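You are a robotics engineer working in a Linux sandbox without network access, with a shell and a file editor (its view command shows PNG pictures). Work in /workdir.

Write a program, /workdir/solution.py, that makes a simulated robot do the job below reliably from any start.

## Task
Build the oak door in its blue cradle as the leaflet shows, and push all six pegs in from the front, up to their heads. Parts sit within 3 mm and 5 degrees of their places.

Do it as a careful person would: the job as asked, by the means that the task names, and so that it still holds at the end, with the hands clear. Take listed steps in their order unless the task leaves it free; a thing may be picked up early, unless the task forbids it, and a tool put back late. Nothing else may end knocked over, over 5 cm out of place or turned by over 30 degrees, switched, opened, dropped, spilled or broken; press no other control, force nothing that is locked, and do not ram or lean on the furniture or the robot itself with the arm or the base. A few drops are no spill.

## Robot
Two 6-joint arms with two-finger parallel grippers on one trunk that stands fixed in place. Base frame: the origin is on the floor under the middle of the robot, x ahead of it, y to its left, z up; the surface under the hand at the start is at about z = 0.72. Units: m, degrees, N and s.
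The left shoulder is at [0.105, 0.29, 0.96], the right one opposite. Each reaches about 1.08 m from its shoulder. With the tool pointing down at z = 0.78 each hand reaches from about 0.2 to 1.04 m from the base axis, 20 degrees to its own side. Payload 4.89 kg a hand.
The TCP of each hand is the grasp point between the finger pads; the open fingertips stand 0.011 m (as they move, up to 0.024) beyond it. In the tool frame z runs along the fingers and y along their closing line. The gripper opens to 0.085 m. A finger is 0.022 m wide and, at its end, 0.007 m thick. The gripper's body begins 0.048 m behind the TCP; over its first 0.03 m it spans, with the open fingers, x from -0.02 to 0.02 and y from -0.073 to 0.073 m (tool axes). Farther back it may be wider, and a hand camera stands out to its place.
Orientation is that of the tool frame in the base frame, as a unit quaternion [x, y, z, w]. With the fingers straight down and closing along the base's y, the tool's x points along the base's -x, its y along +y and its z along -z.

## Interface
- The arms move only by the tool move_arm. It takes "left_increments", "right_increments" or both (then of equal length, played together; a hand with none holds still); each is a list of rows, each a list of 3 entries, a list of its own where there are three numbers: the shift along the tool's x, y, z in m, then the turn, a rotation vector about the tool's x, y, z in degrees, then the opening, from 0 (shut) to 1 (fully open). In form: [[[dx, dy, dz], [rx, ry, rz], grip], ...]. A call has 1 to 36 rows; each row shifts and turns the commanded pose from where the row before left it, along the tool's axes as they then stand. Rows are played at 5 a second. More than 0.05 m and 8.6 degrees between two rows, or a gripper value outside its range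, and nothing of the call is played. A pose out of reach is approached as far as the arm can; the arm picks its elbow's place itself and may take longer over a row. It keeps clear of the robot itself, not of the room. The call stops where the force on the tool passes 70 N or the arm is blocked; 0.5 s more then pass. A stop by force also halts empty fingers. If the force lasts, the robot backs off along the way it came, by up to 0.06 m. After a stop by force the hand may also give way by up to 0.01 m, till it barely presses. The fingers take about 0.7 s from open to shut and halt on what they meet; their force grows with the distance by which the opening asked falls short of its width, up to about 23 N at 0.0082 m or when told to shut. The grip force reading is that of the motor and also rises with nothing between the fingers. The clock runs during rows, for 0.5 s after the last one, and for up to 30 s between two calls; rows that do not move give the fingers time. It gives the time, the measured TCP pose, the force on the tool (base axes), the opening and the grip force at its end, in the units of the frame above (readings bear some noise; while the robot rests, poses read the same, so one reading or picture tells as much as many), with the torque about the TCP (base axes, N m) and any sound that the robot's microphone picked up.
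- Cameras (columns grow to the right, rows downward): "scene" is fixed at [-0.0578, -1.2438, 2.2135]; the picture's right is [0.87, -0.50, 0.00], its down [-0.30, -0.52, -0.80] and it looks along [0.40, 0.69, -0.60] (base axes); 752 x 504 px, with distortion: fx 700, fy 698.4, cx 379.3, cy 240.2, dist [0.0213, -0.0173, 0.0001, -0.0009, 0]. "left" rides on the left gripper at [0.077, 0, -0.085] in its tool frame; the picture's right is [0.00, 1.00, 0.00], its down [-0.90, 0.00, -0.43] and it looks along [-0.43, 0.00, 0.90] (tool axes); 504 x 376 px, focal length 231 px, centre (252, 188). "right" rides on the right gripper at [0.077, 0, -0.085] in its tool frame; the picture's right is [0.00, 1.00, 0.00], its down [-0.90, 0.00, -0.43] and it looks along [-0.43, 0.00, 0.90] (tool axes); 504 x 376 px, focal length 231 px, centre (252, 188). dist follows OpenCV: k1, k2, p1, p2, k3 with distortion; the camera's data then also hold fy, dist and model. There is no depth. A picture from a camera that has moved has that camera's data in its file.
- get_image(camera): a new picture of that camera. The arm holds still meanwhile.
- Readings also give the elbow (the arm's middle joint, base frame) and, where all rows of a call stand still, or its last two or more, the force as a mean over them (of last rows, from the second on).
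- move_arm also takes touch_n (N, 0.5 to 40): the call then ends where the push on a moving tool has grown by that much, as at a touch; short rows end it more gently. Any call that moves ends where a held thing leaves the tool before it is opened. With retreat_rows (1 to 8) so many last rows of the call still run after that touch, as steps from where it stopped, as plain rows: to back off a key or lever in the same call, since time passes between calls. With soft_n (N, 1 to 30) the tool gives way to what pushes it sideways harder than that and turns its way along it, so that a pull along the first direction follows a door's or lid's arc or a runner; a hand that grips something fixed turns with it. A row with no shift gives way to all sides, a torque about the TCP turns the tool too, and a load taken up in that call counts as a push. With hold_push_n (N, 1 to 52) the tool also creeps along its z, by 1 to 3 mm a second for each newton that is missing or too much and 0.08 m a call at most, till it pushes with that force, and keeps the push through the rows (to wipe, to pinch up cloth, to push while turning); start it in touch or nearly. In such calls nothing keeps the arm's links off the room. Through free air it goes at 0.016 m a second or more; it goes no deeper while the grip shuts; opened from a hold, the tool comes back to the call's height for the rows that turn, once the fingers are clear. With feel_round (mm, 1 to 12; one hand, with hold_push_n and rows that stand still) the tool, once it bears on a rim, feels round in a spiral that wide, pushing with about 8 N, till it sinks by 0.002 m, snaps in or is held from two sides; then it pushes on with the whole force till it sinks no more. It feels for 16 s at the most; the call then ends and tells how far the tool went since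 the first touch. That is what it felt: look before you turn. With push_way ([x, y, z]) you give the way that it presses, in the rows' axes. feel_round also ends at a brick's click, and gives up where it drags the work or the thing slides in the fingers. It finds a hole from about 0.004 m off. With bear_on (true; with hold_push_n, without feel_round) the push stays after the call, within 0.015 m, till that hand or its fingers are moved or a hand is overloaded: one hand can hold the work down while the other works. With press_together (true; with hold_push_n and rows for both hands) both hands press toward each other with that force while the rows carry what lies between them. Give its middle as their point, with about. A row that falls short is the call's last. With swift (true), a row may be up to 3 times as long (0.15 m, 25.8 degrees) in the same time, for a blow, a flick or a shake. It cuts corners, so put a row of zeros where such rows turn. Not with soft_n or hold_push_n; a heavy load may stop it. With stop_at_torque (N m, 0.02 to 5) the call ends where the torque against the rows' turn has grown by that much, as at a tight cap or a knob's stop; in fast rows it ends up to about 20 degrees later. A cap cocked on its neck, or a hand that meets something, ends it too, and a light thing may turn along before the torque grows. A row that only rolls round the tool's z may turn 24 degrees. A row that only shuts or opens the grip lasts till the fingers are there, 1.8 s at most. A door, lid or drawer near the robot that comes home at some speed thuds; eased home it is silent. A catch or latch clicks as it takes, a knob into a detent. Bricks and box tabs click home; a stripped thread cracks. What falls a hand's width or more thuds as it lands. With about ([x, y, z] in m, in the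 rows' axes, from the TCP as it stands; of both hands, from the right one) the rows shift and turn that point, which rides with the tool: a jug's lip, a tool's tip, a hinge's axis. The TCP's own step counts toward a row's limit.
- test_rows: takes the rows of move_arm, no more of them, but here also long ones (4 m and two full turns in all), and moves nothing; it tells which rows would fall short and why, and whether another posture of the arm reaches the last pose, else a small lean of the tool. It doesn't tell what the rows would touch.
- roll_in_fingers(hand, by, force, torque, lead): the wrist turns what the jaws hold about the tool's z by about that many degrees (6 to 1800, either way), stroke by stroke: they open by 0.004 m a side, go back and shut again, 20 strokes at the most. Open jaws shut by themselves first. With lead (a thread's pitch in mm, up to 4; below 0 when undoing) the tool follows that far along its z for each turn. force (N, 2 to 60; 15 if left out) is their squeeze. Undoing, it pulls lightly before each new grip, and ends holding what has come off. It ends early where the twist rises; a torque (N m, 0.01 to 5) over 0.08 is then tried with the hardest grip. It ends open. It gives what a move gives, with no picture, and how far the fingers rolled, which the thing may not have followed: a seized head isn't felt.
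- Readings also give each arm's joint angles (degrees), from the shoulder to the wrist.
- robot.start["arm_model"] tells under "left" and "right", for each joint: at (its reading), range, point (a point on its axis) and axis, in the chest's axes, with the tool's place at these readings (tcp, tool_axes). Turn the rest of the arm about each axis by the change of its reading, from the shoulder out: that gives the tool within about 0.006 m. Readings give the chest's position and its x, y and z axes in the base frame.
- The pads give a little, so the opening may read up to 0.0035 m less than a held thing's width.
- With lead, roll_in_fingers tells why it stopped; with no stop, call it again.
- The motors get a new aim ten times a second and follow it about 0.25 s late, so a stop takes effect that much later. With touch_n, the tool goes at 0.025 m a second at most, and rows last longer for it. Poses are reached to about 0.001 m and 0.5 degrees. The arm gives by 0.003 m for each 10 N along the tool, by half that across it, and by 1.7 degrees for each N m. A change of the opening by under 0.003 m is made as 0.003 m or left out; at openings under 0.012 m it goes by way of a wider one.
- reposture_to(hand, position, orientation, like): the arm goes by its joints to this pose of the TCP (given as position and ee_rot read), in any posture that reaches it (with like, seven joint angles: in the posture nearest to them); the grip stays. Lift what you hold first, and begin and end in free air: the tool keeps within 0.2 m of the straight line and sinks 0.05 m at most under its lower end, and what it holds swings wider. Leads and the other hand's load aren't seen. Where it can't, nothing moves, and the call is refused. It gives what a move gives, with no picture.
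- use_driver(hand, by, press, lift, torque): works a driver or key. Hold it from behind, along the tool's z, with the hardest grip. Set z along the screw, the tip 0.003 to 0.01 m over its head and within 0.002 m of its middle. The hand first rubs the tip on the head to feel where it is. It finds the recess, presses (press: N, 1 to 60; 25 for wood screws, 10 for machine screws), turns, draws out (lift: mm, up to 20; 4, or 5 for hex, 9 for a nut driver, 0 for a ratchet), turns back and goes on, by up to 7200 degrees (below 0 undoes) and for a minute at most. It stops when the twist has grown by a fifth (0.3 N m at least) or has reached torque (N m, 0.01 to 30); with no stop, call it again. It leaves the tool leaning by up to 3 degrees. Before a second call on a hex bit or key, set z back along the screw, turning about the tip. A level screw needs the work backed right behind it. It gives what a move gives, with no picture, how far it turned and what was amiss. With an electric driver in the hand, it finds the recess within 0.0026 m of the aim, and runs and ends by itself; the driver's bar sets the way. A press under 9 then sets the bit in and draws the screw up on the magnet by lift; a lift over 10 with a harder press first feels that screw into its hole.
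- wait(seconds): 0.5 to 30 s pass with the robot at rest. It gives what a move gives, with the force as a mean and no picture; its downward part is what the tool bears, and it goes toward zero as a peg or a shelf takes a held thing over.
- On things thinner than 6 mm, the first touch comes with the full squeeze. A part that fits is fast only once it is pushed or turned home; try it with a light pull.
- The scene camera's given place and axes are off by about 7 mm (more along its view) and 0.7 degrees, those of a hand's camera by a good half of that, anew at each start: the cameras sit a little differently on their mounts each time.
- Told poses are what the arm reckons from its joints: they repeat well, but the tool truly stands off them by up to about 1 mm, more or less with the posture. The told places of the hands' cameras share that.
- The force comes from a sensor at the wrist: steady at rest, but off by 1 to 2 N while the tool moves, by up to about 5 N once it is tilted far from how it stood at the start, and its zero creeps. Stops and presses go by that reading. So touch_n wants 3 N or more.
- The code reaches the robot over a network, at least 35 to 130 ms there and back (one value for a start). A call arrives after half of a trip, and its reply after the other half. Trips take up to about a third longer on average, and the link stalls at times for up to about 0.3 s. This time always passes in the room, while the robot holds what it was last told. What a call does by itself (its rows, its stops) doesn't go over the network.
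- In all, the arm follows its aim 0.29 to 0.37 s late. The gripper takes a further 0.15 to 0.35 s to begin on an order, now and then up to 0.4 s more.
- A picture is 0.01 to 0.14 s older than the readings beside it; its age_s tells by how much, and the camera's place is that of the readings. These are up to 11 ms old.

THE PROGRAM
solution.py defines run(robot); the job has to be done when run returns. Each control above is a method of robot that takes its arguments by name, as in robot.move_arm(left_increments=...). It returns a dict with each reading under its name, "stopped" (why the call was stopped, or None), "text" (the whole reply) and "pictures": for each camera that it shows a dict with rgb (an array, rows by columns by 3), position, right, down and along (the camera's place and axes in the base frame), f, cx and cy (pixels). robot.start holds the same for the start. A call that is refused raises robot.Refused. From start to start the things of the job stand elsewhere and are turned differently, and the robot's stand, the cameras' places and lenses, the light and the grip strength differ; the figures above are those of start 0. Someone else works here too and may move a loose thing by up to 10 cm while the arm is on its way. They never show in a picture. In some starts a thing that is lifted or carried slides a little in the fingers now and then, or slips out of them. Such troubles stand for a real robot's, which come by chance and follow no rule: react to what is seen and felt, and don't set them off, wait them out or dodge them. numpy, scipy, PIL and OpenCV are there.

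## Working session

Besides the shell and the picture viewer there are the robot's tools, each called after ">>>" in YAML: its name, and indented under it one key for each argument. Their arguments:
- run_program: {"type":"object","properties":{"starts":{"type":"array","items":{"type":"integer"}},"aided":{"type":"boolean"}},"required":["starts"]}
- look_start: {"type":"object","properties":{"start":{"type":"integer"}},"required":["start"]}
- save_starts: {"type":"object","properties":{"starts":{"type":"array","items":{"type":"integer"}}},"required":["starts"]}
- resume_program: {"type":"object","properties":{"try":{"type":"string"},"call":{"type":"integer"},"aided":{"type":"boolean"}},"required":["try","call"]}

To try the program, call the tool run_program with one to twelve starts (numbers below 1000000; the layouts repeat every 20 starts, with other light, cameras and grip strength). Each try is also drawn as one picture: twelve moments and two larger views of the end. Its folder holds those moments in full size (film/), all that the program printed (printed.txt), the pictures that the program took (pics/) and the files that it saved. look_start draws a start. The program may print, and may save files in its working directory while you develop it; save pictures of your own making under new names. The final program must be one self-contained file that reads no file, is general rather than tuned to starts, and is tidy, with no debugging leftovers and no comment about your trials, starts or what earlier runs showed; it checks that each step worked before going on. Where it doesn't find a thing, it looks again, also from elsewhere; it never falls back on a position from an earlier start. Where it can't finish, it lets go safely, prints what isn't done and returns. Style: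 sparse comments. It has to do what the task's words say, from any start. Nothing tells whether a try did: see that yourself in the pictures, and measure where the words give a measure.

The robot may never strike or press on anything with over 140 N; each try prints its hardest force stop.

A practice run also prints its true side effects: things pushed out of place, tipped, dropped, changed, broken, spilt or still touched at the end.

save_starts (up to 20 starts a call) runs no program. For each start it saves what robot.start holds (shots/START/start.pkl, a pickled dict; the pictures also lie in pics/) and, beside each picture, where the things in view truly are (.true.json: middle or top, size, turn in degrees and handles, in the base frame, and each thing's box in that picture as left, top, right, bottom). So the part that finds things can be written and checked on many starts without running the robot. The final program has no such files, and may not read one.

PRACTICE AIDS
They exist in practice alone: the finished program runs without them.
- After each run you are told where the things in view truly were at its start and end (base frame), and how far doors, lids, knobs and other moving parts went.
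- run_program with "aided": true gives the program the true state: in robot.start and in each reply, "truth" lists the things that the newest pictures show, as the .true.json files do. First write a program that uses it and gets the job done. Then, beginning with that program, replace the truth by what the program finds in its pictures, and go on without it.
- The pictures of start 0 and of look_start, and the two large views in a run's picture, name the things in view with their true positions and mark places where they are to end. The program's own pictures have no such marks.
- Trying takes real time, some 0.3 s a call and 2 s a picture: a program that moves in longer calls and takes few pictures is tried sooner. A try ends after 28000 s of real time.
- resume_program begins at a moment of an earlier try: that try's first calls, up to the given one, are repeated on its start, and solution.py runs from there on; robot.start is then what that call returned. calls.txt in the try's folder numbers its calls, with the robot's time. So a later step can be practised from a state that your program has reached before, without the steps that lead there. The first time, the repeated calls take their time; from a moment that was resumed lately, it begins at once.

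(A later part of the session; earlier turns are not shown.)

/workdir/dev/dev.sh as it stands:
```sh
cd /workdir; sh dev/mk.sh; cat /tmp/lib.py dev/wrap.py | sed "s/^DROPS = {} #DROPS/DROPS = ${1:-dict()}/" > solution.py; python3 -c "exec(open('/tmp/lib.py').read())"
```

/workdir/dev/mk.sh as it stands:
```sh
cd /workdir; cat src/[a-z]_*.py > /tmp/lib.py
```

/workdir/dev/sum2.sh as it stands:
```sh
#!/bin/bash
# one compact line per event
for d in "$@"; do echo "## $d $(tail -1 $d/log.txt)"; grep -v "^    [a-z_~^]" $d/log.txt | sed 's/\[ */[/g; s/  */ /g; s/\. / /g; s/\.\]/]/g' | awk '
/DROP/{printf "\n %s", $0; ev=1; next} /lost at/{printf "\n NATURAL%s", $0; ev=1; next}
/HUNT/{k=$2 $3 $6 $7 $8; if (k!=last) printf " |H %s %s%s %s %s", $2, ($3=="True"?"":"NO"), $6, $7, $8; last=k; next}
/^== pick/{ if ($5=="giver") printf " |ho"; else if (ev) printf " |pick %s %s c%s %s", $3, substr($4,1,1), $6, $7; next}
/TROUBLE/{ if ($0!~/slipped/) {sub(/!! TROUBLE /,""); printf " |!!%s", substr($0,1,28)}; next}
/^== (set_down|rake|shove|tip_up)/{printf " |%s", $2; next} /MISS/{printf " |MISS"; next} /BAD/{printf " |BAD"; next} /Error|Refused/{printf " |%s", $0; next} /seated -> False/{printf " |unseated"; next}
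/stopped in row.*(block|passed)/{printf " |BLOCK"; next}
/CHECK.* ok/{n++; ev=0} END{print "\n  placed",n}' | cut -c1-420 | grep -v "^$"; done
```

View /tmp/v.png

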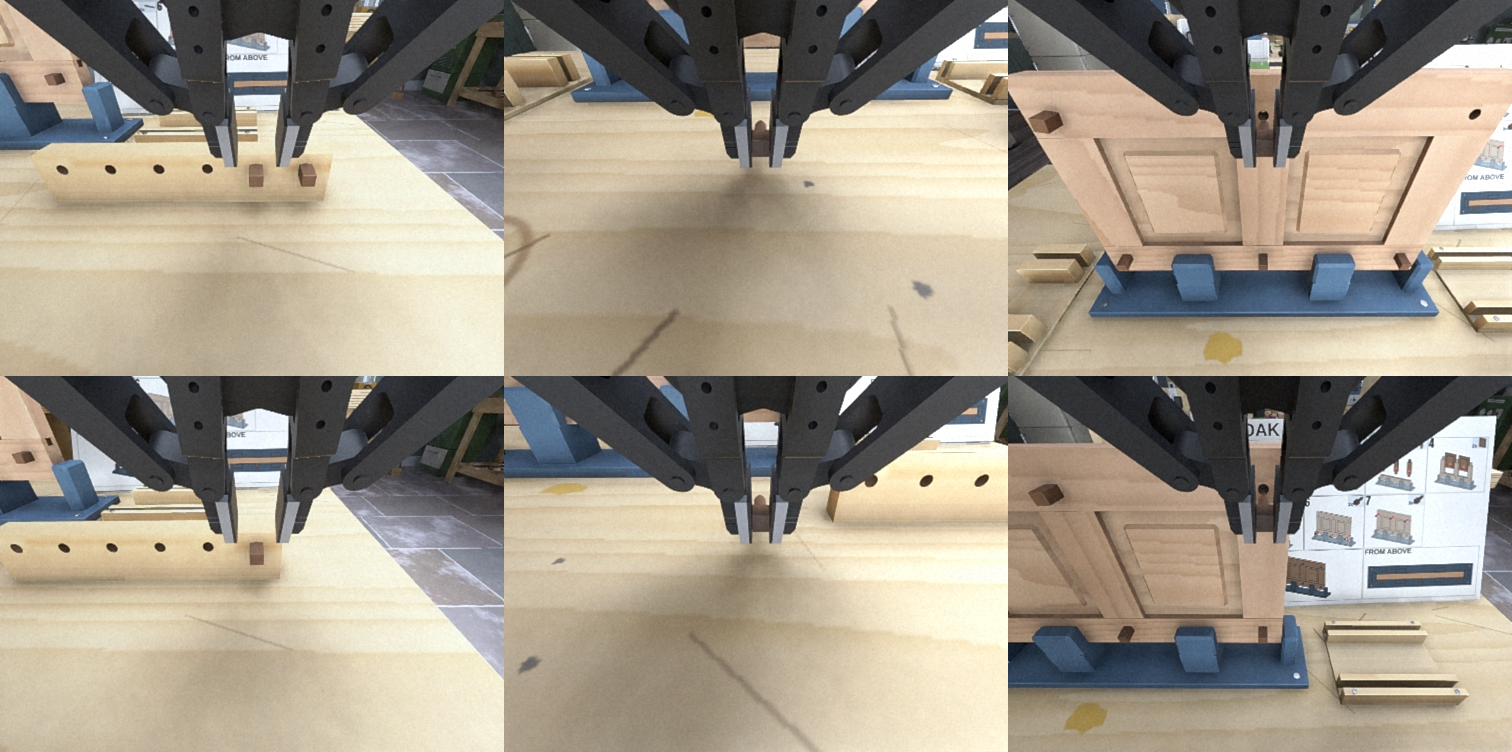

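```bash
cd /workdir && sh dev/dev.sh && grep -n "^DROPS" solution.py
```

```text
2121:DROPS = dict()
```

>>> run_program:
  starts: [172,173,174,175,176,177,178,179,180,181,182,183]
  aided: false

```text
start 172: the program ran to its end; ended at 799 s after 341 calls; force stops 0; side effects: none; picture: runs/038_start172/film.png
truly, at the start (base frame, m): grooved door stile middle [0.788, 0.396, 0.742], turned -84.0 degrees; grooved door stile middle [0.697, 0.42, 0.742], turned -92.0 degrees; end door rail middle [0.71, 0.64, 0.823], turned -90.0 degrees; centre door rail middle [0.91, 0.64, 0.823], turned -90.0 degrees; end door rail middle [0.81, 0.64, 0.823], turned -90.0 degrees; raised door panel middle [0.84, 0.03, 0.798], turned -90.0 degrees; raised door panel middle [0.92, 0.03, 0.798], turned -90.0 degrees; square headed peg middle [0.741, 0.115, 0.753], turned -90.0 degrees; square headed peg middle [0.741, 0.077, 0.753], turned -90.0 degrees; square headed peg middle [0.741, 0.039, 0.753], turned -90.0 degrees; square headed peg middle [0.741, 0.001, 0.753], turned -90.0 degrees; square headed peg middle [0.741, -0.037, 0.753], turned -90.0 degrees; square headed peg middle [0.741, -0.075, 0.753], turned -90.0 degrees
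truly, at the end (base frame, m): grooved door stile middle [0.89, 0.351, 0.792], turned -90.0 degrees; grooved door stile middle [0.89, 0.351, 0.967], turned -90.0 degrees; end door rail middle [0.89, 0.509, 0.88], turned -90.0 degrees; centre door rail middle [0.89, 0.351, 0.88], turned -90.0 degrees; end door rail middle [0.89, 0.193, 0.88], turned 90.0 degrees; raised door panel middle [0.89, 0.431, 0.879], turned 90.0 degrees; raised door panel middle [0.89, 0.271, 0.879], turned -90.0 degrees; square headed peg middle [0.882, 0.508, 0.798], turned -90.0 degrees; square headed peg middle [0.882, 0.351, 0.798], turned -91.0 degrees; square headed peg middle [0.882, 0.193, 0.798], turned -91.0 degrees; square headed peg middle [0.882, 0.508, 0.962], turned -90.0 degrees; square headed peg middle [0.882, 0.351, 0.962], turned -90.0 degrees; square headed peg middle [0.882, 0.193, 0.962], turned -90.0 degrees
The door is built and all six pegs are in.

start 173: the program ran to its end; ended at 870 s after 377 calls; force stops 0; side effects: none; picture: runs/038_start173/film.png
truly, at the start (base frame, m): grooved door stile middle [0.802, 0.097, 0.742], turned -88.0 degrees; grooved door stile middle [0.658, 0.15, 0.742], turned -113.0 degrees; end door rail middle [0.71, 0.44, 0.823], turned -90.0 degrees; centre door rail middle [0.91, 0.44, 0.823], turned -90.0 degrees; end door rail middle [0.81, 0.44, 0.823], turned -90.0 degrees; raised door panel middle [0.84, -0.17, 0.798], turned -90.0 degrees; raised door panel middle [0.92, -0.17, 0.798], turned -90.0 degrees; square headed peg middle [0.741, -0.085, 0.753], turned -90.0 degrees; square headed peg middle [0.741, -0.123, 0.753], turned -90.0 degrees; square headed peg middle [0.741, -0.161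, 0.753], turned -90.0 degrees; square headed peg middle [0.741, -0.199, 0.753], turned -90.0 degrees; square headed peg middle [0.741, -0.237, 0.753], turned -90.0 degrees; square headed peg middle [0.741, -0.275, 0.753], turned -90.0 degrees
truly, at the end (base frame, m): grooved door stile middle [0.89, 0.15, 0.792], turned -90.0 degrees; grooved door stile middle [0.89, 0.15, 0.967], turned 90.0 degrees; end door rail middle [0.89, 0.307, 0.88], turned -90.0 degrees; centre door rail middle [0.89, 0.15, 0.88], turned -90.0 degrees; end door rail middle [0.89, -0.008, 0.88], turned 90.0 degrees; raised door panel middle [0.89, 0.229, 0.879], turned -90.0 degrees; raised door panel middle [0.89, 0.071, 0.879], turned 90.0 degrees; square headed peg middle [0.882, 0.308, 0.798], turned -90.0 degrees; square headed peg middle [0.882, 0.151, 0.798], turned -91.0 degrees; square headed peg middle [0.882, -0.008, 0.798], turned -89.0 degrees; square headed peg middle [0.881, 0.308, 0.962], turned -88.0 degrees; square headed peg middle [0.882, 0.151, 0.962], turned -91.0 degrees; square headed peg middle [0.882, -0.007, 0.962], turned -90.0 degrees
The door is built and all six pegs are in.

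start 174: the program ran to its end; ended at 1038 s after 443 calls; force stops 0; side effects: none; picture: runs/038_start174/film.png
truly, at the start (base frame, m): grooved door stile middle [0.751, 0.393, 0.742], turned -91.0 degrees; grooved door stile middle [0.812, 0.309, 0.742], turned -93.0 degrees; end door rail middle [0.71, 0.64, 0.823], turned -90.0 degrees; centre door rail middle [0.91, 0.64, 0.823], turned -90.0 degrees; end door rail middle [0.81, 0.64, 0.823], turned -90.0 degrees; raised door panel middle [0.84, 0.03, 0.798], turned -90.0 degrees; raised door panel middle [0.92, 0.03, 0.798], turned -90.0 degrees; square headed peg middle [0.741, 0.115, 0.753], turned -90.0 degrees; square headed peg middle [0.741, 0.077, 0.753], turned -90.0 degrees; square headed peg middle [0.741, 0.039, 0.753], turned -90.0 degrees; square headed peg middle [0.741, 0.001, 0.753], turned -90.0 degrees; square headed peg middle [0.741, -0.037, 0.753], turned -90.0 degrees; square headed peg middle [0.741, -0.075, 0.753], turned -90.0 degrees
truly, at the end (base frame, m): grooved door stile middle [0.89, 0.349, 0.792], turned -90.0 degrees; grooved door stile middle [0.89, 0.349, 0.967], turned 90.0 degrees; end door rail middle [0.89, 0.507, 0.88], turned -90.0 degrees; centre door rail middle [0.89, 0.349, 0.88], turned -90.0 degrees; end door rail middle [0.89, 0.191, 0.88], turned 90.0 degrees; raised door panel middle [0.89, 0.428, 0.879], turned 90.0 degrees; raised door panel middle [0.89, 0.269, 0.879], turned -90.0 degrees; square headed peg middle [0.882, 0.507, 0.798], turned -90.0 degrees; square headed peg middle [0.882, 0.349, 0.798], turned -90.0 degrees; square headed peg middle [0.882, 0.192, 0.798], turned -90.0 degrees; square headed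 peg middle [0.882, 0.507, 0.962], turned -90.0 degrees; square headed peg middle [0.882, 0.349, 0.962], turned -90.0 degrees; square headed peg middle [0.882, 0.192, 0.962], turned -90.0 degrees
The door is built and all six pegs are in.

start 175: the program ran to its end; ended at 770 s after 342 calls; force stops 0; side effects: none; picture: runs/038_start175/film.png
truly, at the start (base frame, m): grooved door stile middle [0.692, 0.166, 0.742], turned -87.0 degrees; grooved door stile middle [0.612, 0.164, 0.742], turned -84.0 degrees; end door rail middle [0.66, 0.39, 0.823], turned -90.0 degrees; centre door rail middle [0.86, 0.39, 0.823], turned -90.0 degrees; end door rail middle [0.76, 0.39, 0.823], turned -90.0 degrees; raised door panel middle [0.79, -0.22, 0.798], turned -90.0 degrees; raised door panel middle [0.87, -0.22, 0.798], turned -90.0 degrees; square headed peg middle [0.691, -0.135, 0.753], turned -90.0 degrees; square headed peg middle [0.691, -0.173, 0.753], turned -90.0 degrees; square headed peg middle [0.691, -0.211, 0.753], turned -90.0 degrees; square headed peg middle [0.691, -0.249, 0.753], turned -90.0 degrees; square headed peg middle [0.691, -0.287, 0.753], turned -90.0 degrees; square headed peg middle [0.691, -0.325, 0.753], turned -90.0 degrees
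truly, at the end (base frame, m): grooved door stile middle [0.84, 0.1, 0.792], turned -90.0 degrees; grooved door stile middle [0.84, 0.101, 0.967], turned 90.0 degrees; end door rail middle [0.84, 0.258, 0.88], turned -90.0 degrees; centre door rail middle [0.84, 0.1, 0.88], turned -90.0 degrees; end door rail middle [0.84, -0.057, 0.88], turned 90.0 degrees; raised door panel middle [0.84, 0.179, 0.879], turned -90.0 degrees; raised door panel middle [0.84, 0.021, 0.879], turned -90.0 degrees; square headed peg middle [0.832, 0.258, 0.798], turned -91.0 degrees; square headed peg middle [0.832, 0.1, 0.798], turned -90.0 degrees; square headed peg middle [0.832, -0.057, 0.798], turned -90.0 degrees; square headed peg middle [0.831, 0.258, 0.962], turned -89.0 degrees; square headed peg middle [0.832, 0.1, 0.962], turned -89.0 degrees; square headed peg middle [0.832, -0.057, 0.962], turned -90.0 degrees
The door is built and all six pegs are in.

start 176: the program ran to its end; ended at 1031 s after 437 calls; force stops 0; side effects: none; picture: runs/038_start176/film.png
truly, at the start (base frame, m): grooved door stile middle [0.744, 0.236, 0.742], turned -96.0 degrees; grooved door stile middle [0.672, 0.192, 0.742], turned -94.0 degrees; end door rail middle [0.66, 0.49, 0.823], turned -90.0 degrees; centre door rail middle [0.86, 0.49, 0.823], turned -90.0 degrees; end door rail middle [0.76, 0.49, 0.823], turned -90.0 degrees; raised door panel middle [0.79, -0.12, 0.798], turned -90.0 degrees; raised door panel middle [0.87, -0.12, 0.798], turned -90.0 degrees; square headed peg middle [0.691, -0.035, 0.753], turned -90.0 degrees; square headed peg middle [0.691, -0.073, 0.753], turned -90.0 degrees; square headed peg middle [0.691, -0.111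, 0.753], turned -90.0 degrees; square headed peg middle [0.691, -0.149, 0.753], turned -90.0 degrees; square headed peg middle [0.691, -0.187, 0.753], turned -90.0 degrees; square headed peg middle [0.691, -0.225, 0.753], turned -90.0 degrees
truly, at the end (base frame, m): grooved door stile middle [0.84, 0.2, 0.792], turned -90.0 degrees; grooved door stile middle [0.84, 0.2, 0.967], turned -90.0 degrees; end door rail middle [0.84, 0.358, 0.88], turned -90.0 degrees; centre door rail middle [0.84, 0.201, 0.88], turned -90.0 degrees; end door rail middle [0.84, 0.043, 0.88], turned 90.0 degrees; raised door panel middle [0.84, 0.121, 0.879], turned -90.0 degrees; raised door panel middle [0.84, 0.28, 0.879], turned -90.0 degrees; square headed peg middle [0.832, 0.358, 0.798], turned -91.0 degrees; square headed peg middle [0.832, 0.2, 0.798], turned -90.0 degrees; square headed peg middle [0.832, 0.043, 0.798], turned -90.0 degrees; square headed peg middle [0.831, 0.358, 0.962], turned -88.0 degrees; square headed peg middle [0.832, 0.2, 0.962], turned -90.0 degrees; square headed peg middle [0.832, 0.043, 0.962], turned -90.0 degrees
The door is built and all six pegs are in.

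start 177: the program ran to its end; ended at 800 s after 349 calls; force stops 0; side effects: none; picture: runs/038_start177/film.png
truly, at the start (base frame, m): grooved door stile middle [0.709, 0.236, 0.742], turned -82.0 degrees; grooved door stile middle [0.617, 0.192, 0.742], turned -81.0 degrees; end door rail middle [0.66, 0.49, 0.823], turned -90.0 degrees; centre door rail middle [0.86, 0.49, 0.823], turned -90.0 degrees; end door rail middle [0.76, 0.49, 0.823], turned -90.0 degrees; raised door panel middle [0.79, -0.12, 0.798], turned -90.0 degrees; raised door panel middle [0.87, -0.12, 0.798], turned -90.0 degrees; square headed peg middle [0.691, -0.035, 0.753], turned -90.0 degrees; square headed peg middle [0.691, -0.073, 0.753], turned -90.0 degrees; square headed peg middle [0.691, -0.111, 0.753], turned -90.0 degrees; square headed peg middle [0.691, -0.149, 0.753], turned -90.0 degrees; square headed peg middle [0.691, -0.187, 0.753], turned -90.0 degrees; square headed peg middle [0.691, -0.225, 0.753], turned -90.0 degrees
truly, at the end (base frame, m): grooved door stile middle [0.84, 0.2, 0.792], turned -90.0 degrees; grooved door stile middle [0.84, 0.2, 0.967], turned -90.0 degrees; end door rail middle [0.84, 0.357, 0.88], turned -90.0 degrees; centre door rail middle [0.84, 0.2, 0.88], turned -90.0 degrees; end door rail middle [0.84, 0.043, 0.88], turned 90.0 degrees; raised door panel middle [0.84, 0.278, 0.879], turned -90.0 degrees; raised door panel middle [0.84, 0.122, 0.879], turned -90.0 degrees; square headed peg middle [0.832, 0.358, 0.798], turned -90.0 degrees; square headed peg middle [0.832, 0.2, 0.798], turned -91.0 degrees; square headed peg middle [0.832, 0.043, 0.798], turned -91.0 degrees; square headed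 peg middle [0.832, 0.358, 0.962], turned -89.0 degrees; square headed peg middle [0.832, 0.201, 0.962], turned -91.0 degrees; square headed peg middle [0.832, 0.043, 0.962], turned -90.0 degrees
The door is built and all six pegs are in.

start 178: the program ran to its end; ended at 861 s after 364 calls; force stops 0; side effects: none; picture: runs/038_start178/film.png
truly, at the start (base frame, m): grooved door stile middle [0.783, 0.358, 0.742], turned -81.0 degrees; grooved door stile middle [0.66, 0.351, 0.742], turned -98.0 degrees; end door rail middle [0.71, 0.64, 0.823], turned -90.0 degrees; centre door rail middle [0.91, 0.64, 0.823], turned -90.0 degrees; end door rail middle [0.81, 0.64, 0.823], turned -90.0 degrees; raised door panel middle [0.84, 0.03, 0.798], turned -90.0 degrees; raised door panel middle [0.92, 0.03, 0.798], turned -90.0 degrees; square headed peg middle [0.741, 0.115, 0.753], turned -90.0 degrees; square headed peg middle [0.741, 0.077, 0.753], turned -90.0 degrees; square headed peg middle [0.741, 0.039, 0.753], turned -90.0 degrees; square headed peg middle [0.741, 0.001, 0.753], turned -90.0 degrees; square headed peg middle [0.741, -0.037, 0.753], turned -90.0 degrees; square headed peg middle [0.741, -0.075, 0.753], turned -90.0 degrees
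truly, at the end (base frame, m): grooved door stile middle [0.89, 0.349, 0.792], turned -90.0 degrees; grooved door stile middle [0.89, 0.349, 0.967], turned 90.0 degrees; end door rail middle [0.89, 0.507, 0.88], turned -90.0 degrees; centre door rail middle [0.89, 0.349, 0.88], turned -90.0 degrees; end door rail middle [0.89, 0.192, 0.88], turned 90.0 degrees; raised door panel middle [0.89, 0.429, 0.879], turned 90.0 degrees; raised door panel middle [0.89, 0.27, 0.879], turned -90.0 degrees; square headed peg middle [0.882, 0.507, 0.798], turned -90.0 degrees; square headed peg middle [0.882, 0.349, 0.798], turned -90.0 degrees; square headed peg middle [0.882, 0.192, 0.798], turned -91.0 degrees; square headed peg middle [0.882, 0.507, 0.962], turned -89.0 degrees; square headed peg middle [0.882, 0.35, 0.962], turned -91.0 degrees; square headed peg middle [0.882, 0.192, 0.962], turned -90.0 degrees
The door is built and all six pegs are in.

start 179: the program ran to its end; ended at 850 s after 353 calls; force stops 0; side effects: none; picture: runs/038_start179/film.png
truly, at the start (base frame, m): grooved door stile middle [0.807, 0.168, 0.742], turned -87.0 degrees; grooved door stile middle [0.736, 0.189, 0.742], turned -90.0 degrees; end door rail middle [0.71, 0.44, 0.823], turned -90.0 degrees; centre door rail middle [0.91, 0.44, 0.823], turned -90.0 degrees; end door rail middle [0.81, 0.44, 0.823], turned -90.0 degrees; raised door panel middle [0.84, -0.17, 0.798], turned -90.0 degrees; raised door panel middle [0.92, -0.17, 0.798], turned -90.0 degrees; square headed peg middle [0.741, -0.085, 0.753], turned -90.0 degrees; square headed peg middle [0.741, -0.123, 0.753], turned -90.0 degrees; square headed peg middle [0.741, -0.161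, 0.753], turned -90.0 degrees; square headed peg middle [0.741, -0.199, 0.753], turned -90.0 degrees; square headed peg middle [0.741, -0.237, 0.753], turned -90.0 degrees; square headed peg middle [0.741, -0.275, 0.753], turned -90.0 degrees
truly, at the end (base frame, m): grooved door stile middle [0.89, 0.15, 0.792], turned -90.0 degrees; grooved door stile middle [0.89, 0.151, 0.967], turned 90.0 degrees; end door rail middle [0.89, 0.308, 0.88], turned -90.0 degrees; centre door rail middle [0.89, 0.15, 0.88], turned -90.0 degrees; end door rail middle [0.89, -0.007, 0.88], turned 90.0 degrees; raised door panel middle [0.89, 0.23, 0.879], turned -90.0 degrees; raised door panel middle [0.89, 0.072, 0.879], turned 90.0 degrees; square headed peg middle [0.882, 0.308, 0.798], turned -90.0 degrees; square headed peg middle [0.882, 0.15, 0.798], turned -90.0 degrees; square headed peg middle [0.882, -0.007, 0.798], turned -90.0 degrees; square headed peg middle [0.881, 0.309, 0.962], turned -91.0 degrees; square headed peg middle [0.882, 0.151, 0.962], turned -91.0 degrees; square headed peg middle [0.882, -0.006, 0.962], turned -90.0 degrees
The door is built and all six pegs are in.

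start 180: the program ran to its end; ended at 940 s after 410 calls; force stops 0; side effects: none; picture: runs/038_start180/film.png
truly, at the start (base frame, m): grooved door stile middle [0.76, 0.354, 0.742], turned -92.0 degrees; grooved door stile middle [0.683, 0.317, 0.742], turned -91.0 degrees; end door rail middle [0.71, 0.64, 0.823], turned -90.0 degrees; centre door rail middle [0.91, 0.64, 0.823], turned -90.0 degrees; end door rail middle [0.81, 0.64, 0.823], turned -90.0 degrees; raised door panel middle [0.84, 0.03, 0.798], turned -90.0 degrees; raised door panel middle [0.92, 0.03, 0.798], turned -90.0 degrees; square headed peg middle [0.741, 0.115, 0.753], turned -90.0 degrees; square headed peg middle [0.741, 0.077, 0.753], turned -90.0 degrees; square headed peg middle [0.741, 0.039, 0.753], turned -90.0 degrees; square headed peg middle [0.741, 0.001, 0.753], turned -90.0 degrees; square headed peg middle [0.741, -0.037, 0.753], turned -90.0 degrees; square headed peg middle [0.741, -0.075, 0.753], turned -90.0 degrees
truly, at the end (base frame, m): grooved door stile middle [0.89, 0.35, 0.792], turned 90.0 degrees; grooved door stile middle [0.89, 0.35, 0.967], turned -90.0 degrees; end door rail middle [0.89, 0.508, 0.88], turned -90.0 degrees; centre door rail middle [0.89, 0.351, 0.88], turned -90.0 degrees; end door rail middle [0.89, 0.193, 0.88], turned 90.0 degrees; raised door panel middle [0.89, 0.43, 0.879], turned 90.0 degrees; raised door panel middle [0.89, 0.273, 0.879], turned -90.0 degrees; square headed peg middle [0.882, 0.508, 0.798], turned -90.0 degrees; square headed peg middle [0.882, 0.351, 0.798], turned -91.0 degrees; square headed peg middle [0.882, 0.193, 0.798], turned -90.0 degrees; square headed peg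 middle [0.882, 0.508, 0.962], turned -90.0 degrees; square headed peg middle [0.882, 0.351, 0.962], turned -90.0 degrees; square headed peg middle [0.882, 0.193, 0.962], turned -90.0 degrees
The door is built and all six pegs are in.

start 181: the program ran to its end; ended at 786 s after 349 calls; force stops 0; side effects: none; picture: runs/038_start181/film.png
truly, at the start (base frame, m): grooved door stile middle [0.738, 0.156, 0.742], turned -104.0 degrees; grooved door stile middle [0.619, 0.093, 0.742], turned -101.0 degrees; end door rail middle [0.66, 0.39, 0.823], turned -90.0 degrees; centre door rail middle [0.86, 0.39, 0.823], turned -90.0 degrees; end door rail middle [0.76, 0.39, 0.823], turned -90.0 degrees; raised door panel middle [0.79, -0.22, 0.798], turned -90.0 degrees; raised door panel middle [0.87, -0.22, 0.798], turned -90.0 degrees; square headed peg middle [0.691, -0.135, 0.753], turned -90.0 degrees; square headed peg middle [0.691, -0.173, 0.753], turned -90.0 degrees; square headed peg middle [0.691, -0.211, 0.753], turned -90.0 degrees; square headed peg middle [0.691, -0.249, 0.753], turned -90.0 degrees; square headed peg middle [0.691, -0.287, 0.753], turned -90.0 degrees; square headed peg middle [0.691, -0.325, 0.753], turned -90.0 degrees
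truly, at the end (base frame, m): grooved door stile middle [0.84, 0.1, 0.792], turned -90.0 degrees; grooved door stile middle [0.84, 0.1, 0.967], turned 90.0 degrees; end door rail middle [0.84, 0.257, 0.88], turned -90.0 degrees; centre door rail middle [0.84, 0.1, 0.88], turned -90.0 degrees; end door rail middle [0.84, -0.057, 0.88], turned 90.0 degrees; raised door panel middle [0.84, 0.178, 0.879], turned -90.0 degrees; raised door panel middle [0.84, 0.021, 0.879], turned -90.0 degrees; square headed peg middle [0.832, 0.257, 0.798], turned -89.0 degrees; square headed peg middle [0.832, 0.099, 0.798], turned -90.0 degrees; square headed peg middle [0.832, -0.058, 0.798], turned -89.0 degrees; square headed peg middle [0.832, 0.258, 0.962], turned -91.0 degrees; square headed peg middle [0.832, 0.1, 0.962], turned -90.0 degrees; square headed peg middle [0.832, -0.057, 0.962], turned -90.0 degrees
The door is built and all six pegs are in.

start 182: the program ran to its end; ended at 742 s after 340 calls; force stops 0; side effects: none; picture: runs/038_start182/film.png
truly, at the start (base frame, m): grooved door stile middle [0.716, 0.345, 0.742], turned -97.0 degrees; grooved door stile middle [0.625, 0.341, 0.742], turned -100.0 degrees; end door rail middle [0.66, 0.59, 0.823], turned -90.0 degrees; centre door rail middle [0.86, 0.59, 0.823], turned -90.0 degrees; end door rail middle [0.76, 0.59, 0.823], turned -90.0 degrees; raised door panel middle [0.79, -0.02, 0.798], turned -90.0 degrees; raised door panel middle [0.87, -0.02, 0.798], turned -90.0 degrees; square headed peg middle [0.691, 0.065, 0.753], turned -90.0 degrees; square headed peg middle [0.691, 0.027, 0.753], turned -90.0 degrees; square headed peg middle [0.691, -0.011, 0.753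], turned -90.0 degrees; square headed peg middle [0.691, -0.049, 0.753], turned -90.0 degrees; square headed peg middle [0.691, -0.087, 0.753], turned -90.0 degrees; square headed peg middle [0.691, -0.125, 0.753], turned -90.0 degrees
truly, at the end (base frame, m): grooved door stile middle [0.84, 0.301, 0.792], turned -90.0 degrees; grooved door stile middle [0.84, 0.301, 0.967], turned -90.0 degrees; end door rail middle [0.84, 0.459, 0.88], turned -90.0 degrees; centre door rail middle [0.84, 0.301, 0.88], turned -90.0 degrees; end door rail middle [0.84, 0.144, 0.88], turned 90.0 degrees; raised door panel middle [0.84, 0.38, 0.879], turned -90.0 degrees; raised door panel middle [0.84, 0.223, 0.879], turned -90.0 degrees; square headed peg middle [0.832, 0.458, 0.798], turned -90.0 degrees; square headed peg middle [0.832, 0.301, 0.798], turned -91.0 degrees; square headed peg middle [0.832, 0.144, 0.798], turned -91.0 degrees; square headed peg middle [0.832, 0.459, 0.962], turned -91.0 degrees; square headed peg middle [0.832, 0.301, 0.962], turned -89.0 degrees; square headed peg middle [0.832, 0.144, 0.962], turned -90.0 degrees
The door is built and all six pegs are in.

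start 183: the program ran to its end; ended at 807 s after 362 calls; force stops 0; side effects: none; picture: runs/038_start183/film.png
truly, at the start (base frame, m): grooved door stile middle [0.799, 0.225, 0.742], turned -98.0 degrees; grooved door stile middle [0.707, 0.282, 0.742], turned -89.0 degrees; end door rail middle [0.71, 0.54, 0.823], turned -90.0 degrees; centre door rail middle [0.91, 0.54, 0.823], turned -90.0 degrees; end door rail middle [0.81, 0.54, 0.823], turned -90.0 degrees; raised door panel middle [0.84, -0.07, 0.798], turned -90.0 degrees; raised door panel middle [0.92, -0.07, 0.798], turned -90.0 degrees; square headed peg middle [0.741, 0.015, 0.753], turned -90.0 degrees; square headed peg middle [0.741, -0.023, 0.753], turned -90.0 degrees; square headed peg middle [0.741, -0.061, 0.753], turned -90.0 degrees; square headed peg middle [0.741, -0.099, 0.753], turned -90.0 degrees; square headed peg middle [0.741, -0.137, 0.753], turned -90.0 degrees; square headed peg middle [0.741, -0.175, 0.753], turned -90.0 degrees
truly, at the end (base frame, m): grooved door stile middle [0.89, 0.249, 0.792], turned -90.0 degrees; grooved door stile middle [0.89, 0.249, 0.967], turned 90.0 degrees; end door rail middle [0.89, 0.407, 0.88], turned -90.0 degrees; centre door rail middle [0.89, 0.25, 0.88], turned -90.0 degrees; end door rail middle [0.89, 0.092, 0.88], turned 90.0 degrees; raised door panel middle [0.89, 0.328, 0.879], turned -90.0 degrees; raised door panel middle [0.89, 0.172, 0.879], turned -90.0 degrees; square headed peg middle [0.882, 0.407, 0.798], turned -89.0 degrees; square headed peg middle [0.882, 0.249, 0.798], turned -90.0 degrees; square headed peg middle [0.882, 0.092, 0.798], turned -90.0 degrees; square headed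 peg middle [0.882, 0.407, 0.962], turned -91.0 degrees; square headed peg middle [0.882, 0.25, 0.962], turned -90.0 degrees; square headed peg middle [0.882, 0.092, 0.962], turned -90.0 degrees
The door is built and all six pegs are in.
```

```bash
cd /workdir && sh dev/mk.sh && cp /tmp/lib.py solution.py && cmp solution.py /tmp/solution_v13.py && cmp solution.py runs/037_start160/solution.py && echo "clean file restored"; bash dev/sum2.sh runs/038_*
```

```text
clean file restored
## runs/038_start172 done real 556s
  placed 13
## runs/038_start173 done real 606s
 |ho |MISS
  placed 13
## runs/038_start174 done real 689s
 |MISS |ho |ho |ho
 NATURAL #385 lost at [-166 -160 130] None of 12  |H peg [-166 -159 5] |pick peg l c8.5 w10
  placed 13
## runs/038_start175 done real 559s
  placed 13
## runs/038_start176 done real 726s
 NATURAL #132 lost at [-90 -253 201] None of 20  |H panel [-52 -313 33] |pick panel l c6.4 w8 |ho
 NATURAL #379 lost at [-202 -226 127] None of 11  |H peg [-279 -236 5] |pick peg l c8.6 w10
  placed 13
## runs/038_start177 done real 569s
  placed 13
## runs/038_start178 done real 617s
 |MISS
  placed 13
## runs/038_start179 done real 606s
 |ho
  placed 13
## runs/038_start180 done real 666s
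 NATURAL #44 lost at [0 0 129] None of 20  |H stile [0 -0 72] |pick stile l c0.0 w22
  placed 13
## runs/038_start181 done real 584s
  placed 13
## runs/038_start182 done real 547s
  placed 13
## runs/038_start183 done real 578s
 |ho
  placed 13
```

```bash
cd /workdir && for k in 173 174 178; do echo "#### $k"; grep -n -B14 -A1 "MISS" runs/038_start$k/log.txt | sed 's/\[ */[/g; s/  */ /g; s/\. / /g; s/\.\]/]/g' | cut -c1-210; done; echo; grep -v "^   #" runs/038_start174/log.txt | sed 's/\[ */[/g; s/  */ /g; s/\. / /g; s/\.\]/]/g' | grep -n "pick\|place\|hand_over\|MISS\|slid" | head -50 | cut -c1-130
```

```text
#### 173
399-== place upper right peg right z [0.44 -0 -0.9 ] cam [-0.9 0 -0.44]
400- #347 t807 r n10 at [-218.4 -295.2 195.2] err [-1.5 0.2 -0.6] 0.2° F [-1.6 0.4 0.2] w10.4 
401- #348 t810 r n11 at [-207.6 -157.5 42 ] err [-0.4 0 -0.3] 0.4° F [-1.3 0.3 0.8] w10.4 
402- trace046 score 4.61 [-180 -157.5 24.8 -0.1 1.7 0.1] moved [0.2 0 -0.1 -0 2 0 ]
403- #350 t813 r n12 at [-137.6 -157 258.5] err [0.4 0.3 0.1] 0.3° F [-1.7 0.1 -0.1] w10.4 
404- #351 t815 r n5 at [-74.4 -156.8 258.1] err [0.4 0.5 -0.3] 0.2° F [-1.8 -0.1 0.6] w10.4 
405- fit047 stile [-0.3 0 72.4 -0 0.2 -0 ] moved [-0.3 0 -0.1 -0 0.2 -0 ] sup [[0.81, 70.33]]
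406- #353 t816 r n3 at [-74.6 -156.8 258.1] err [0 0.4 -0.8] 0.3° F [-2 0.1 0.4] w10.4 {'touch_n': 6} 
407- #354 t819 r n7 at [-62.8 -157.9 258.9] err [-0.2 -0.7 0 ] 0.3° F [-1.7 0 0.7] w10.4 {'touch_n': 6} 
408- #355 t820 r n4 at [-70.7 -156.6 258.9] err [-0.2 0.1 0 ] 0.4° F [-1.5 0.1 0.6] w10.4 
409- #356 t822 r n5 at [-62.9 -156.6 259.3] err [-0.4 0.1 0.4] 0.5° F [-1.9 -0.1 0.5] w10.4 {'touch_n': 6} 
410- #357 t823 r n4 at [-70.4 -157.7 259 ] err [-0.1 -0.5 0.5] 0.4° F [-1.1 0.1 0.7] w10.4 
411- #358 t825 r n5 at [-62 -157.5 258.6] err [0.3 -0.3 0.1] 0.4° F [-1.5 0.6 0.4] w10.4 {'touch_n': 6} 
412- #359 t828 r n20 at [-44.2 -157.2 259 ] err [-25.2 -0 0.5] 0.4° F [-1.8 0.1 2.4] w10.4 {'touch_n': 6} stopped in row 10 (right hand): the force on the tool changed by as much as was asked; the
413: INSERT upper right peg MISS goal [-8.6 -157.3 242.1] part [-16 -157 242.5]
414- #360 t830 r n6 at [-63 -157.3 257.9] err [-0.4 -0.1 -1 ] 0.6° F [-1.5 0.4 0.8] w10.4 {'touch_n': 20} 
#### 174
175- #158 t378 l n15 at [-109.3 -73.5 360.3] err [0.7 0.3 0.6] 0.3° F [0.5 -0.1 -1.2] w14.4 
176- #159 t380 l n6 at [-31.8 -74.1 359.7] err [0 -0.4 0 ] 0.2° F [0.2 -0.1 -0.9] w14.4 
177- #160 t386 r n25 at [-161.2 -136.2 350.7] err [1.2 -1 0.9] 0.2° F [2.3 1.8 3.5] w19.6 
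178- slid [0 0 -0] views 2
179- fit022 panel [-32.1 -79.4 306.4 0 -0 0.3] moved [-0.2 -0.5 -0.3 -0.1 0 0.1] sup [[0.76, 53.83], [0.5, 77.46]]
180- #163 t388 l n3 at [-31.9 -73.1 360 ] err [-0.2 0.1 0 ] 0.3° F [0 0 -0.7] w14.4 {'touch_n': 6} 
181- #164 t390 l n7 at [-13.9 -73.7 357.7] err [-0.2 -0.4 -0.3] 0.3° F [0.2 0 -0.6] w14.4 {'touch_n': 6} 
182- #165 t392 l n7 at [0.2 -73.6 356.7] err [-0.1 -0.3 -0.3] 0.3° F [-0.2 -0.2 -1.1] w14.4 {'touch_n': 6} 
183- #167 t405 l n61 at [0.6 -74.8 218.1] err [0.3 -1.5 7.8] 0.3° F [0.3 -0.1 1.1] w14.4 {'touch_n': 6} stopped in row 23 (left hand): the force on the tool changed by as much as was asked; the 
184- #168 t407 l n6 at [0.5 -74.8 218.1] err [-0.1 0 8.1] 0.0° F [0.6 -0.1 1.7] w14.4 {'touch_n': 10} stopped in row 5 (left hand): the force on the tool changed by as much as was asked; the c
185- #169 t409 l n6 at [0.6 -74.7 218 ] err [0.1 0.1 8 ] 0.1° F [0.5 -0.1 1.3] w14.4 {'touch_n': 13} stopped in row 6 (left hand): the force on the tool changed by as much as was asked; the c
186- #170 t411 l n6 at [0.7 -74.7 218 ] err [0.1 0 8 ] 0.2° F [0.5 -0.6 1.7] w14.4 {'touch_n': 13} stopped in row 6 (left hand): the force on the tool changed by as much as was asked; the c
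187- #171 t428 l n3 at [1.8 -73.5 217.6] err [1.1 1.2 -0.4] 0.8° F [-2.9 -5.5 8.9] w14.4 {'hold_push_n': 10, 'feel_round': 3, 'push_way': [-0.40803174293893635, -0.0004680746607882399, 0.9129676213647041]} 
188- #172 t430 l n6 at [2.6 -73 217.2] err [0.8 0.5 7.2] 0.7° F [-0.4 -0.8 1.7] w14.4 {'touch_n': 12} stopped in row 6 (left hand): the force on the tool changed by as much as was asked; the c
189: INSERT right panel MISS goal [0.1 -78.7 159.5] part [2.2 -78.7 163.8]
190- #173 t436 l n30 at [1.2 -74.1 356 ] err [0.9 -0.8 -1 ] 0.3° F [0.4 0 -1.1] w14.4 {'touch_n': 20} 
#### 178
151- #138 t337 r n29 at [-147.9 -12.7 331.7] err [-1.3 0.6 2 ] 0.4° F [-2.1 -0.6 2.5] w20.3 
152- slid [-2 2 1.2] views 2
153- fit018 panel [-32.7 78.6 303.7 0.9 -0.2 0 ] moved [-0.2 0.6 -1.2 -0.3 0 0 ] sup [[0.52, 34.92], [0.46, 59.0]]
154- #141 t339 l n3 at [-31.2 77 351.4] err [0.6 -0.4 -0.2] 0.3° F [0.2 0.4 -1.2] w14.4 {'touch_n': 6} 
155- #142 t342 l n7 at [-13.7 77.8 349.9] err [0.1 0.4 0.3] 0.3° F [-0.3 0.2 -1 ] w14.4 {'touch_n': 6} 
156- #143 t344 l n7 at [0.8 78 348.8] err [0.6 0.5 0.2] 0.3° F [-0.2 0.5 -1.4] w14.4 {'touch_n': 6} 
157- #144 t345 l n4 at [-0 77.4 356.6] err [0.2 0.4 0.1] 0.4° F [0.2 0.8 -1.6] w14.4 
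158- #145 t347 l n5 at [0.2 77.6 348.4] err [0.4 0.6 -0.1] 0.4° F [-0.3 0.4 -1.3] w14.4 {'touch_n': 6} 
159- #147 t360 l n61 at [0.1 76.6 211.5] err [0.3 -0.4 9.8] 0.4° F [0.2 0.2 0.4] w14.4 {'touch_n': 6} stopped in row 24 (left hand): the force on the tool changed by as much as was asked; the 
160- #148 t362 l n6 at [0.3 76.3 211.4] err [0.2 -0.3 9.8] 0.0° F [-0.1 0.4 0.5] w14.4 {'touch_n': 10} stopped in row 5 (left hand): the force on the tool changed by as much as was asked; the c
161- #149 t364 l n6 at [0.4 76.2 211.4] err [0.1 -0.1 9.8] 0.0° F [-0.2 0.3 0.6] w14.4 {'touch_n': 13} stopped in row 5 (left hand): the force on the tool changed by as much as was asked; the c
162- #150 t365 l n6 at [0.4 75.6 211.3] err [0 -0.6 9.7] 0.0° F [0.1 1.3 0.8] w14.4 {'touch_n': 13} stopped in row 5 (left hand): the force on the tool changed by as much as was asked; the c
163- #151 t383 l n3 at [-1.9 73.8 210.8] err [-2.3 -1.8 -0.5] 1.1° F [2 -2.9 5.5] w14.4 {'hold_push_n': 10, 'feel_round': 3, 'push_way': [-0.19704911856771465, 0.005461473042302312, 0.9803784050987124]} 
164- #152 t384 l n6 at [-1.7 74 210.8] err [0.2 0.2 9.2] 0.4° F [1 0 0.9] w14.4 {'touch_n': 12} stopped in row 6 (left hand): the force on the tool changed by as much as was asked; the c
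165: INSERT left panel MISS goal [0 78.9 159.6] part [-1.5 75.4 165.8]
166- #153 t391 l n30 at [1 77.6 348.1] err [0.8 0.1 -0.5] 0.1° F [-0.5 0.2 -1.2] w14.4 {'touch_n': 20} 

1:== pick stile left cost 0.4 w22 z [-0 0 -1] cam [-0.01 -1 -0 ] real 121s
3:== place lower stile left z [-0 -0.01 -1 ] cam [0 -1 0.01]
4: slid [0 0 0] views 2
8: slid [0 0 -0] views 2
13:== pick end left cost 0.0 w45 z [0.5 -0 -0.87] cam [-0.87 -0 -0.5 ] real 162s
15:== place left rail left z [0.5 0 -0.86] cam [-0.86 -0 -0.5 ]
16: slid [0 0 0] views 2
20: slid [0 0 0] views 2
25:== pick end left cost 2.1 w45 z [-0.17 0 -0.98] cam [0.98 -0.01 -0.17] real 189s
27:== place right rail left z [0.18 0 -0.98] cam [-0.98 -0 -0.18]
28: slid [0 0 0] views 2
32: slid [0 -0 -0] views 2
37:== pick centre left cost 0.0 w45 z [0.5 -0 -0.87] cam [-0.87 0.01 -0.5 ] real 221s
39:== place centre rail left z [0.5 0 -0.87] cam [-0.87 -0 -0.5 ]
40: slid [0 -0 0] views 2
44: slid [0 0 -0] views 2
49:== pick panel left cost 2.1 w14 z [-0 -0.21 -0.98] cam [-0 -0.98 0.21] real 250s
51:== place left panel left z [-0 0.21 -0.98] cam [-0 0.98 0.21]
52: slid [0 0 -0] views 2
56: slid [-0 -2 1.2] views 2
61:== pick panel left cost 6.6 w14 z [0 -0.41 -0.91] cam [0 -0.91 0.41] real 287s
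63:== place right panel left z [0 -0.41 -0.91] cam [0 -0.91 0.41]
64: slid [0 0 -0] views 2
66: INSERT right panel MISS goal [0.1 -78.7 159.5] part [2.2 -78.7 163.8]
67: slid [-2 4 -1.2] views 2
71: slid [2 -2 0] views 2
76:== pick stile right cost 3.6 w22 z [0.04 0.71 -0.71] cam [0.03 0.71 0.71] real 365s
78:== hand_over real 378s
79:== pick stile left giver cost 1.1 w22 z [-0.43 -0.75 -0.5 ] cam [-0.25 -0.43 0.86] real 383s
80: slid [0 -2 0.6] views 2
82: hand_over -> True
83:== place upper stile left z [-0 -0 -1] cam [-0 1 -0]
84: slid [-6 0 0] views 2
86:== hand_over real 417s
87:== pick stile right giver cost 0.4 w45 z [0.92 0.18 -0.36] cam [-0.31 0.88 -0.35] real 425s
88: slid [-4 -0 0] views 2
90: hand_over -> True
91:== hand_over real 449s
92:== pick stile left giver cost 1.4 w22 z [0.89 -0.25 -0.37] cam [-0.13 -0.93 0.34] real 456s
93: slid [2 0 0] views 2
95: hand_over -> True
96:== place upper stile left z [0 -0.21 -0.98] cam [0 -0.98 0.21]
97: slid [0 2 -0] views 2
101: slid [-0 0 -0] views 2
106:== pick peg left cost 2.5 w10 z [0.5 0 -0.87] cam [-0.87 -0 -0.5 ] real 501s
108:== place lower left peg left z [0.44 0 -0.9 ] cam [-0.9 -0 -0.44]
114:== pick peg left cost 2.5 w10 z [0.5 0 -0.87] cam [-0.87 -0 -0.5 ] real 530s
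116:== place lower centre peg left z [0.44 0 -0.9 ] cam [-0.9 -0 -0.44]
122:== pick peg left cost 2.5 w10 z [0.5 0 -0.87] cam [-0.87 -0 -0.5 ] real 551s
124:== place lower right peg left z [0.44 0 -0.9 ] cam [-0.9 -0 -0.44]
```

```bash
cd /workdir && sh dev/dev.sh '{"lower stile":.15,"left rail":.12,"right rail":.1,"centre rail":.1,"left panel":.2,"right panel":.2,"upper stile":.15,"lower left peg":.1,"lower right peg":.1,"upper left peg":.1,"upper right peg":.1}' && grep -n "^DROPS" solution.py | cut -c1-80
```

```text
2121:DROPS = {"lower stile":.15,"left rail":.12,"right rail":.1,"centre rail":.1
```

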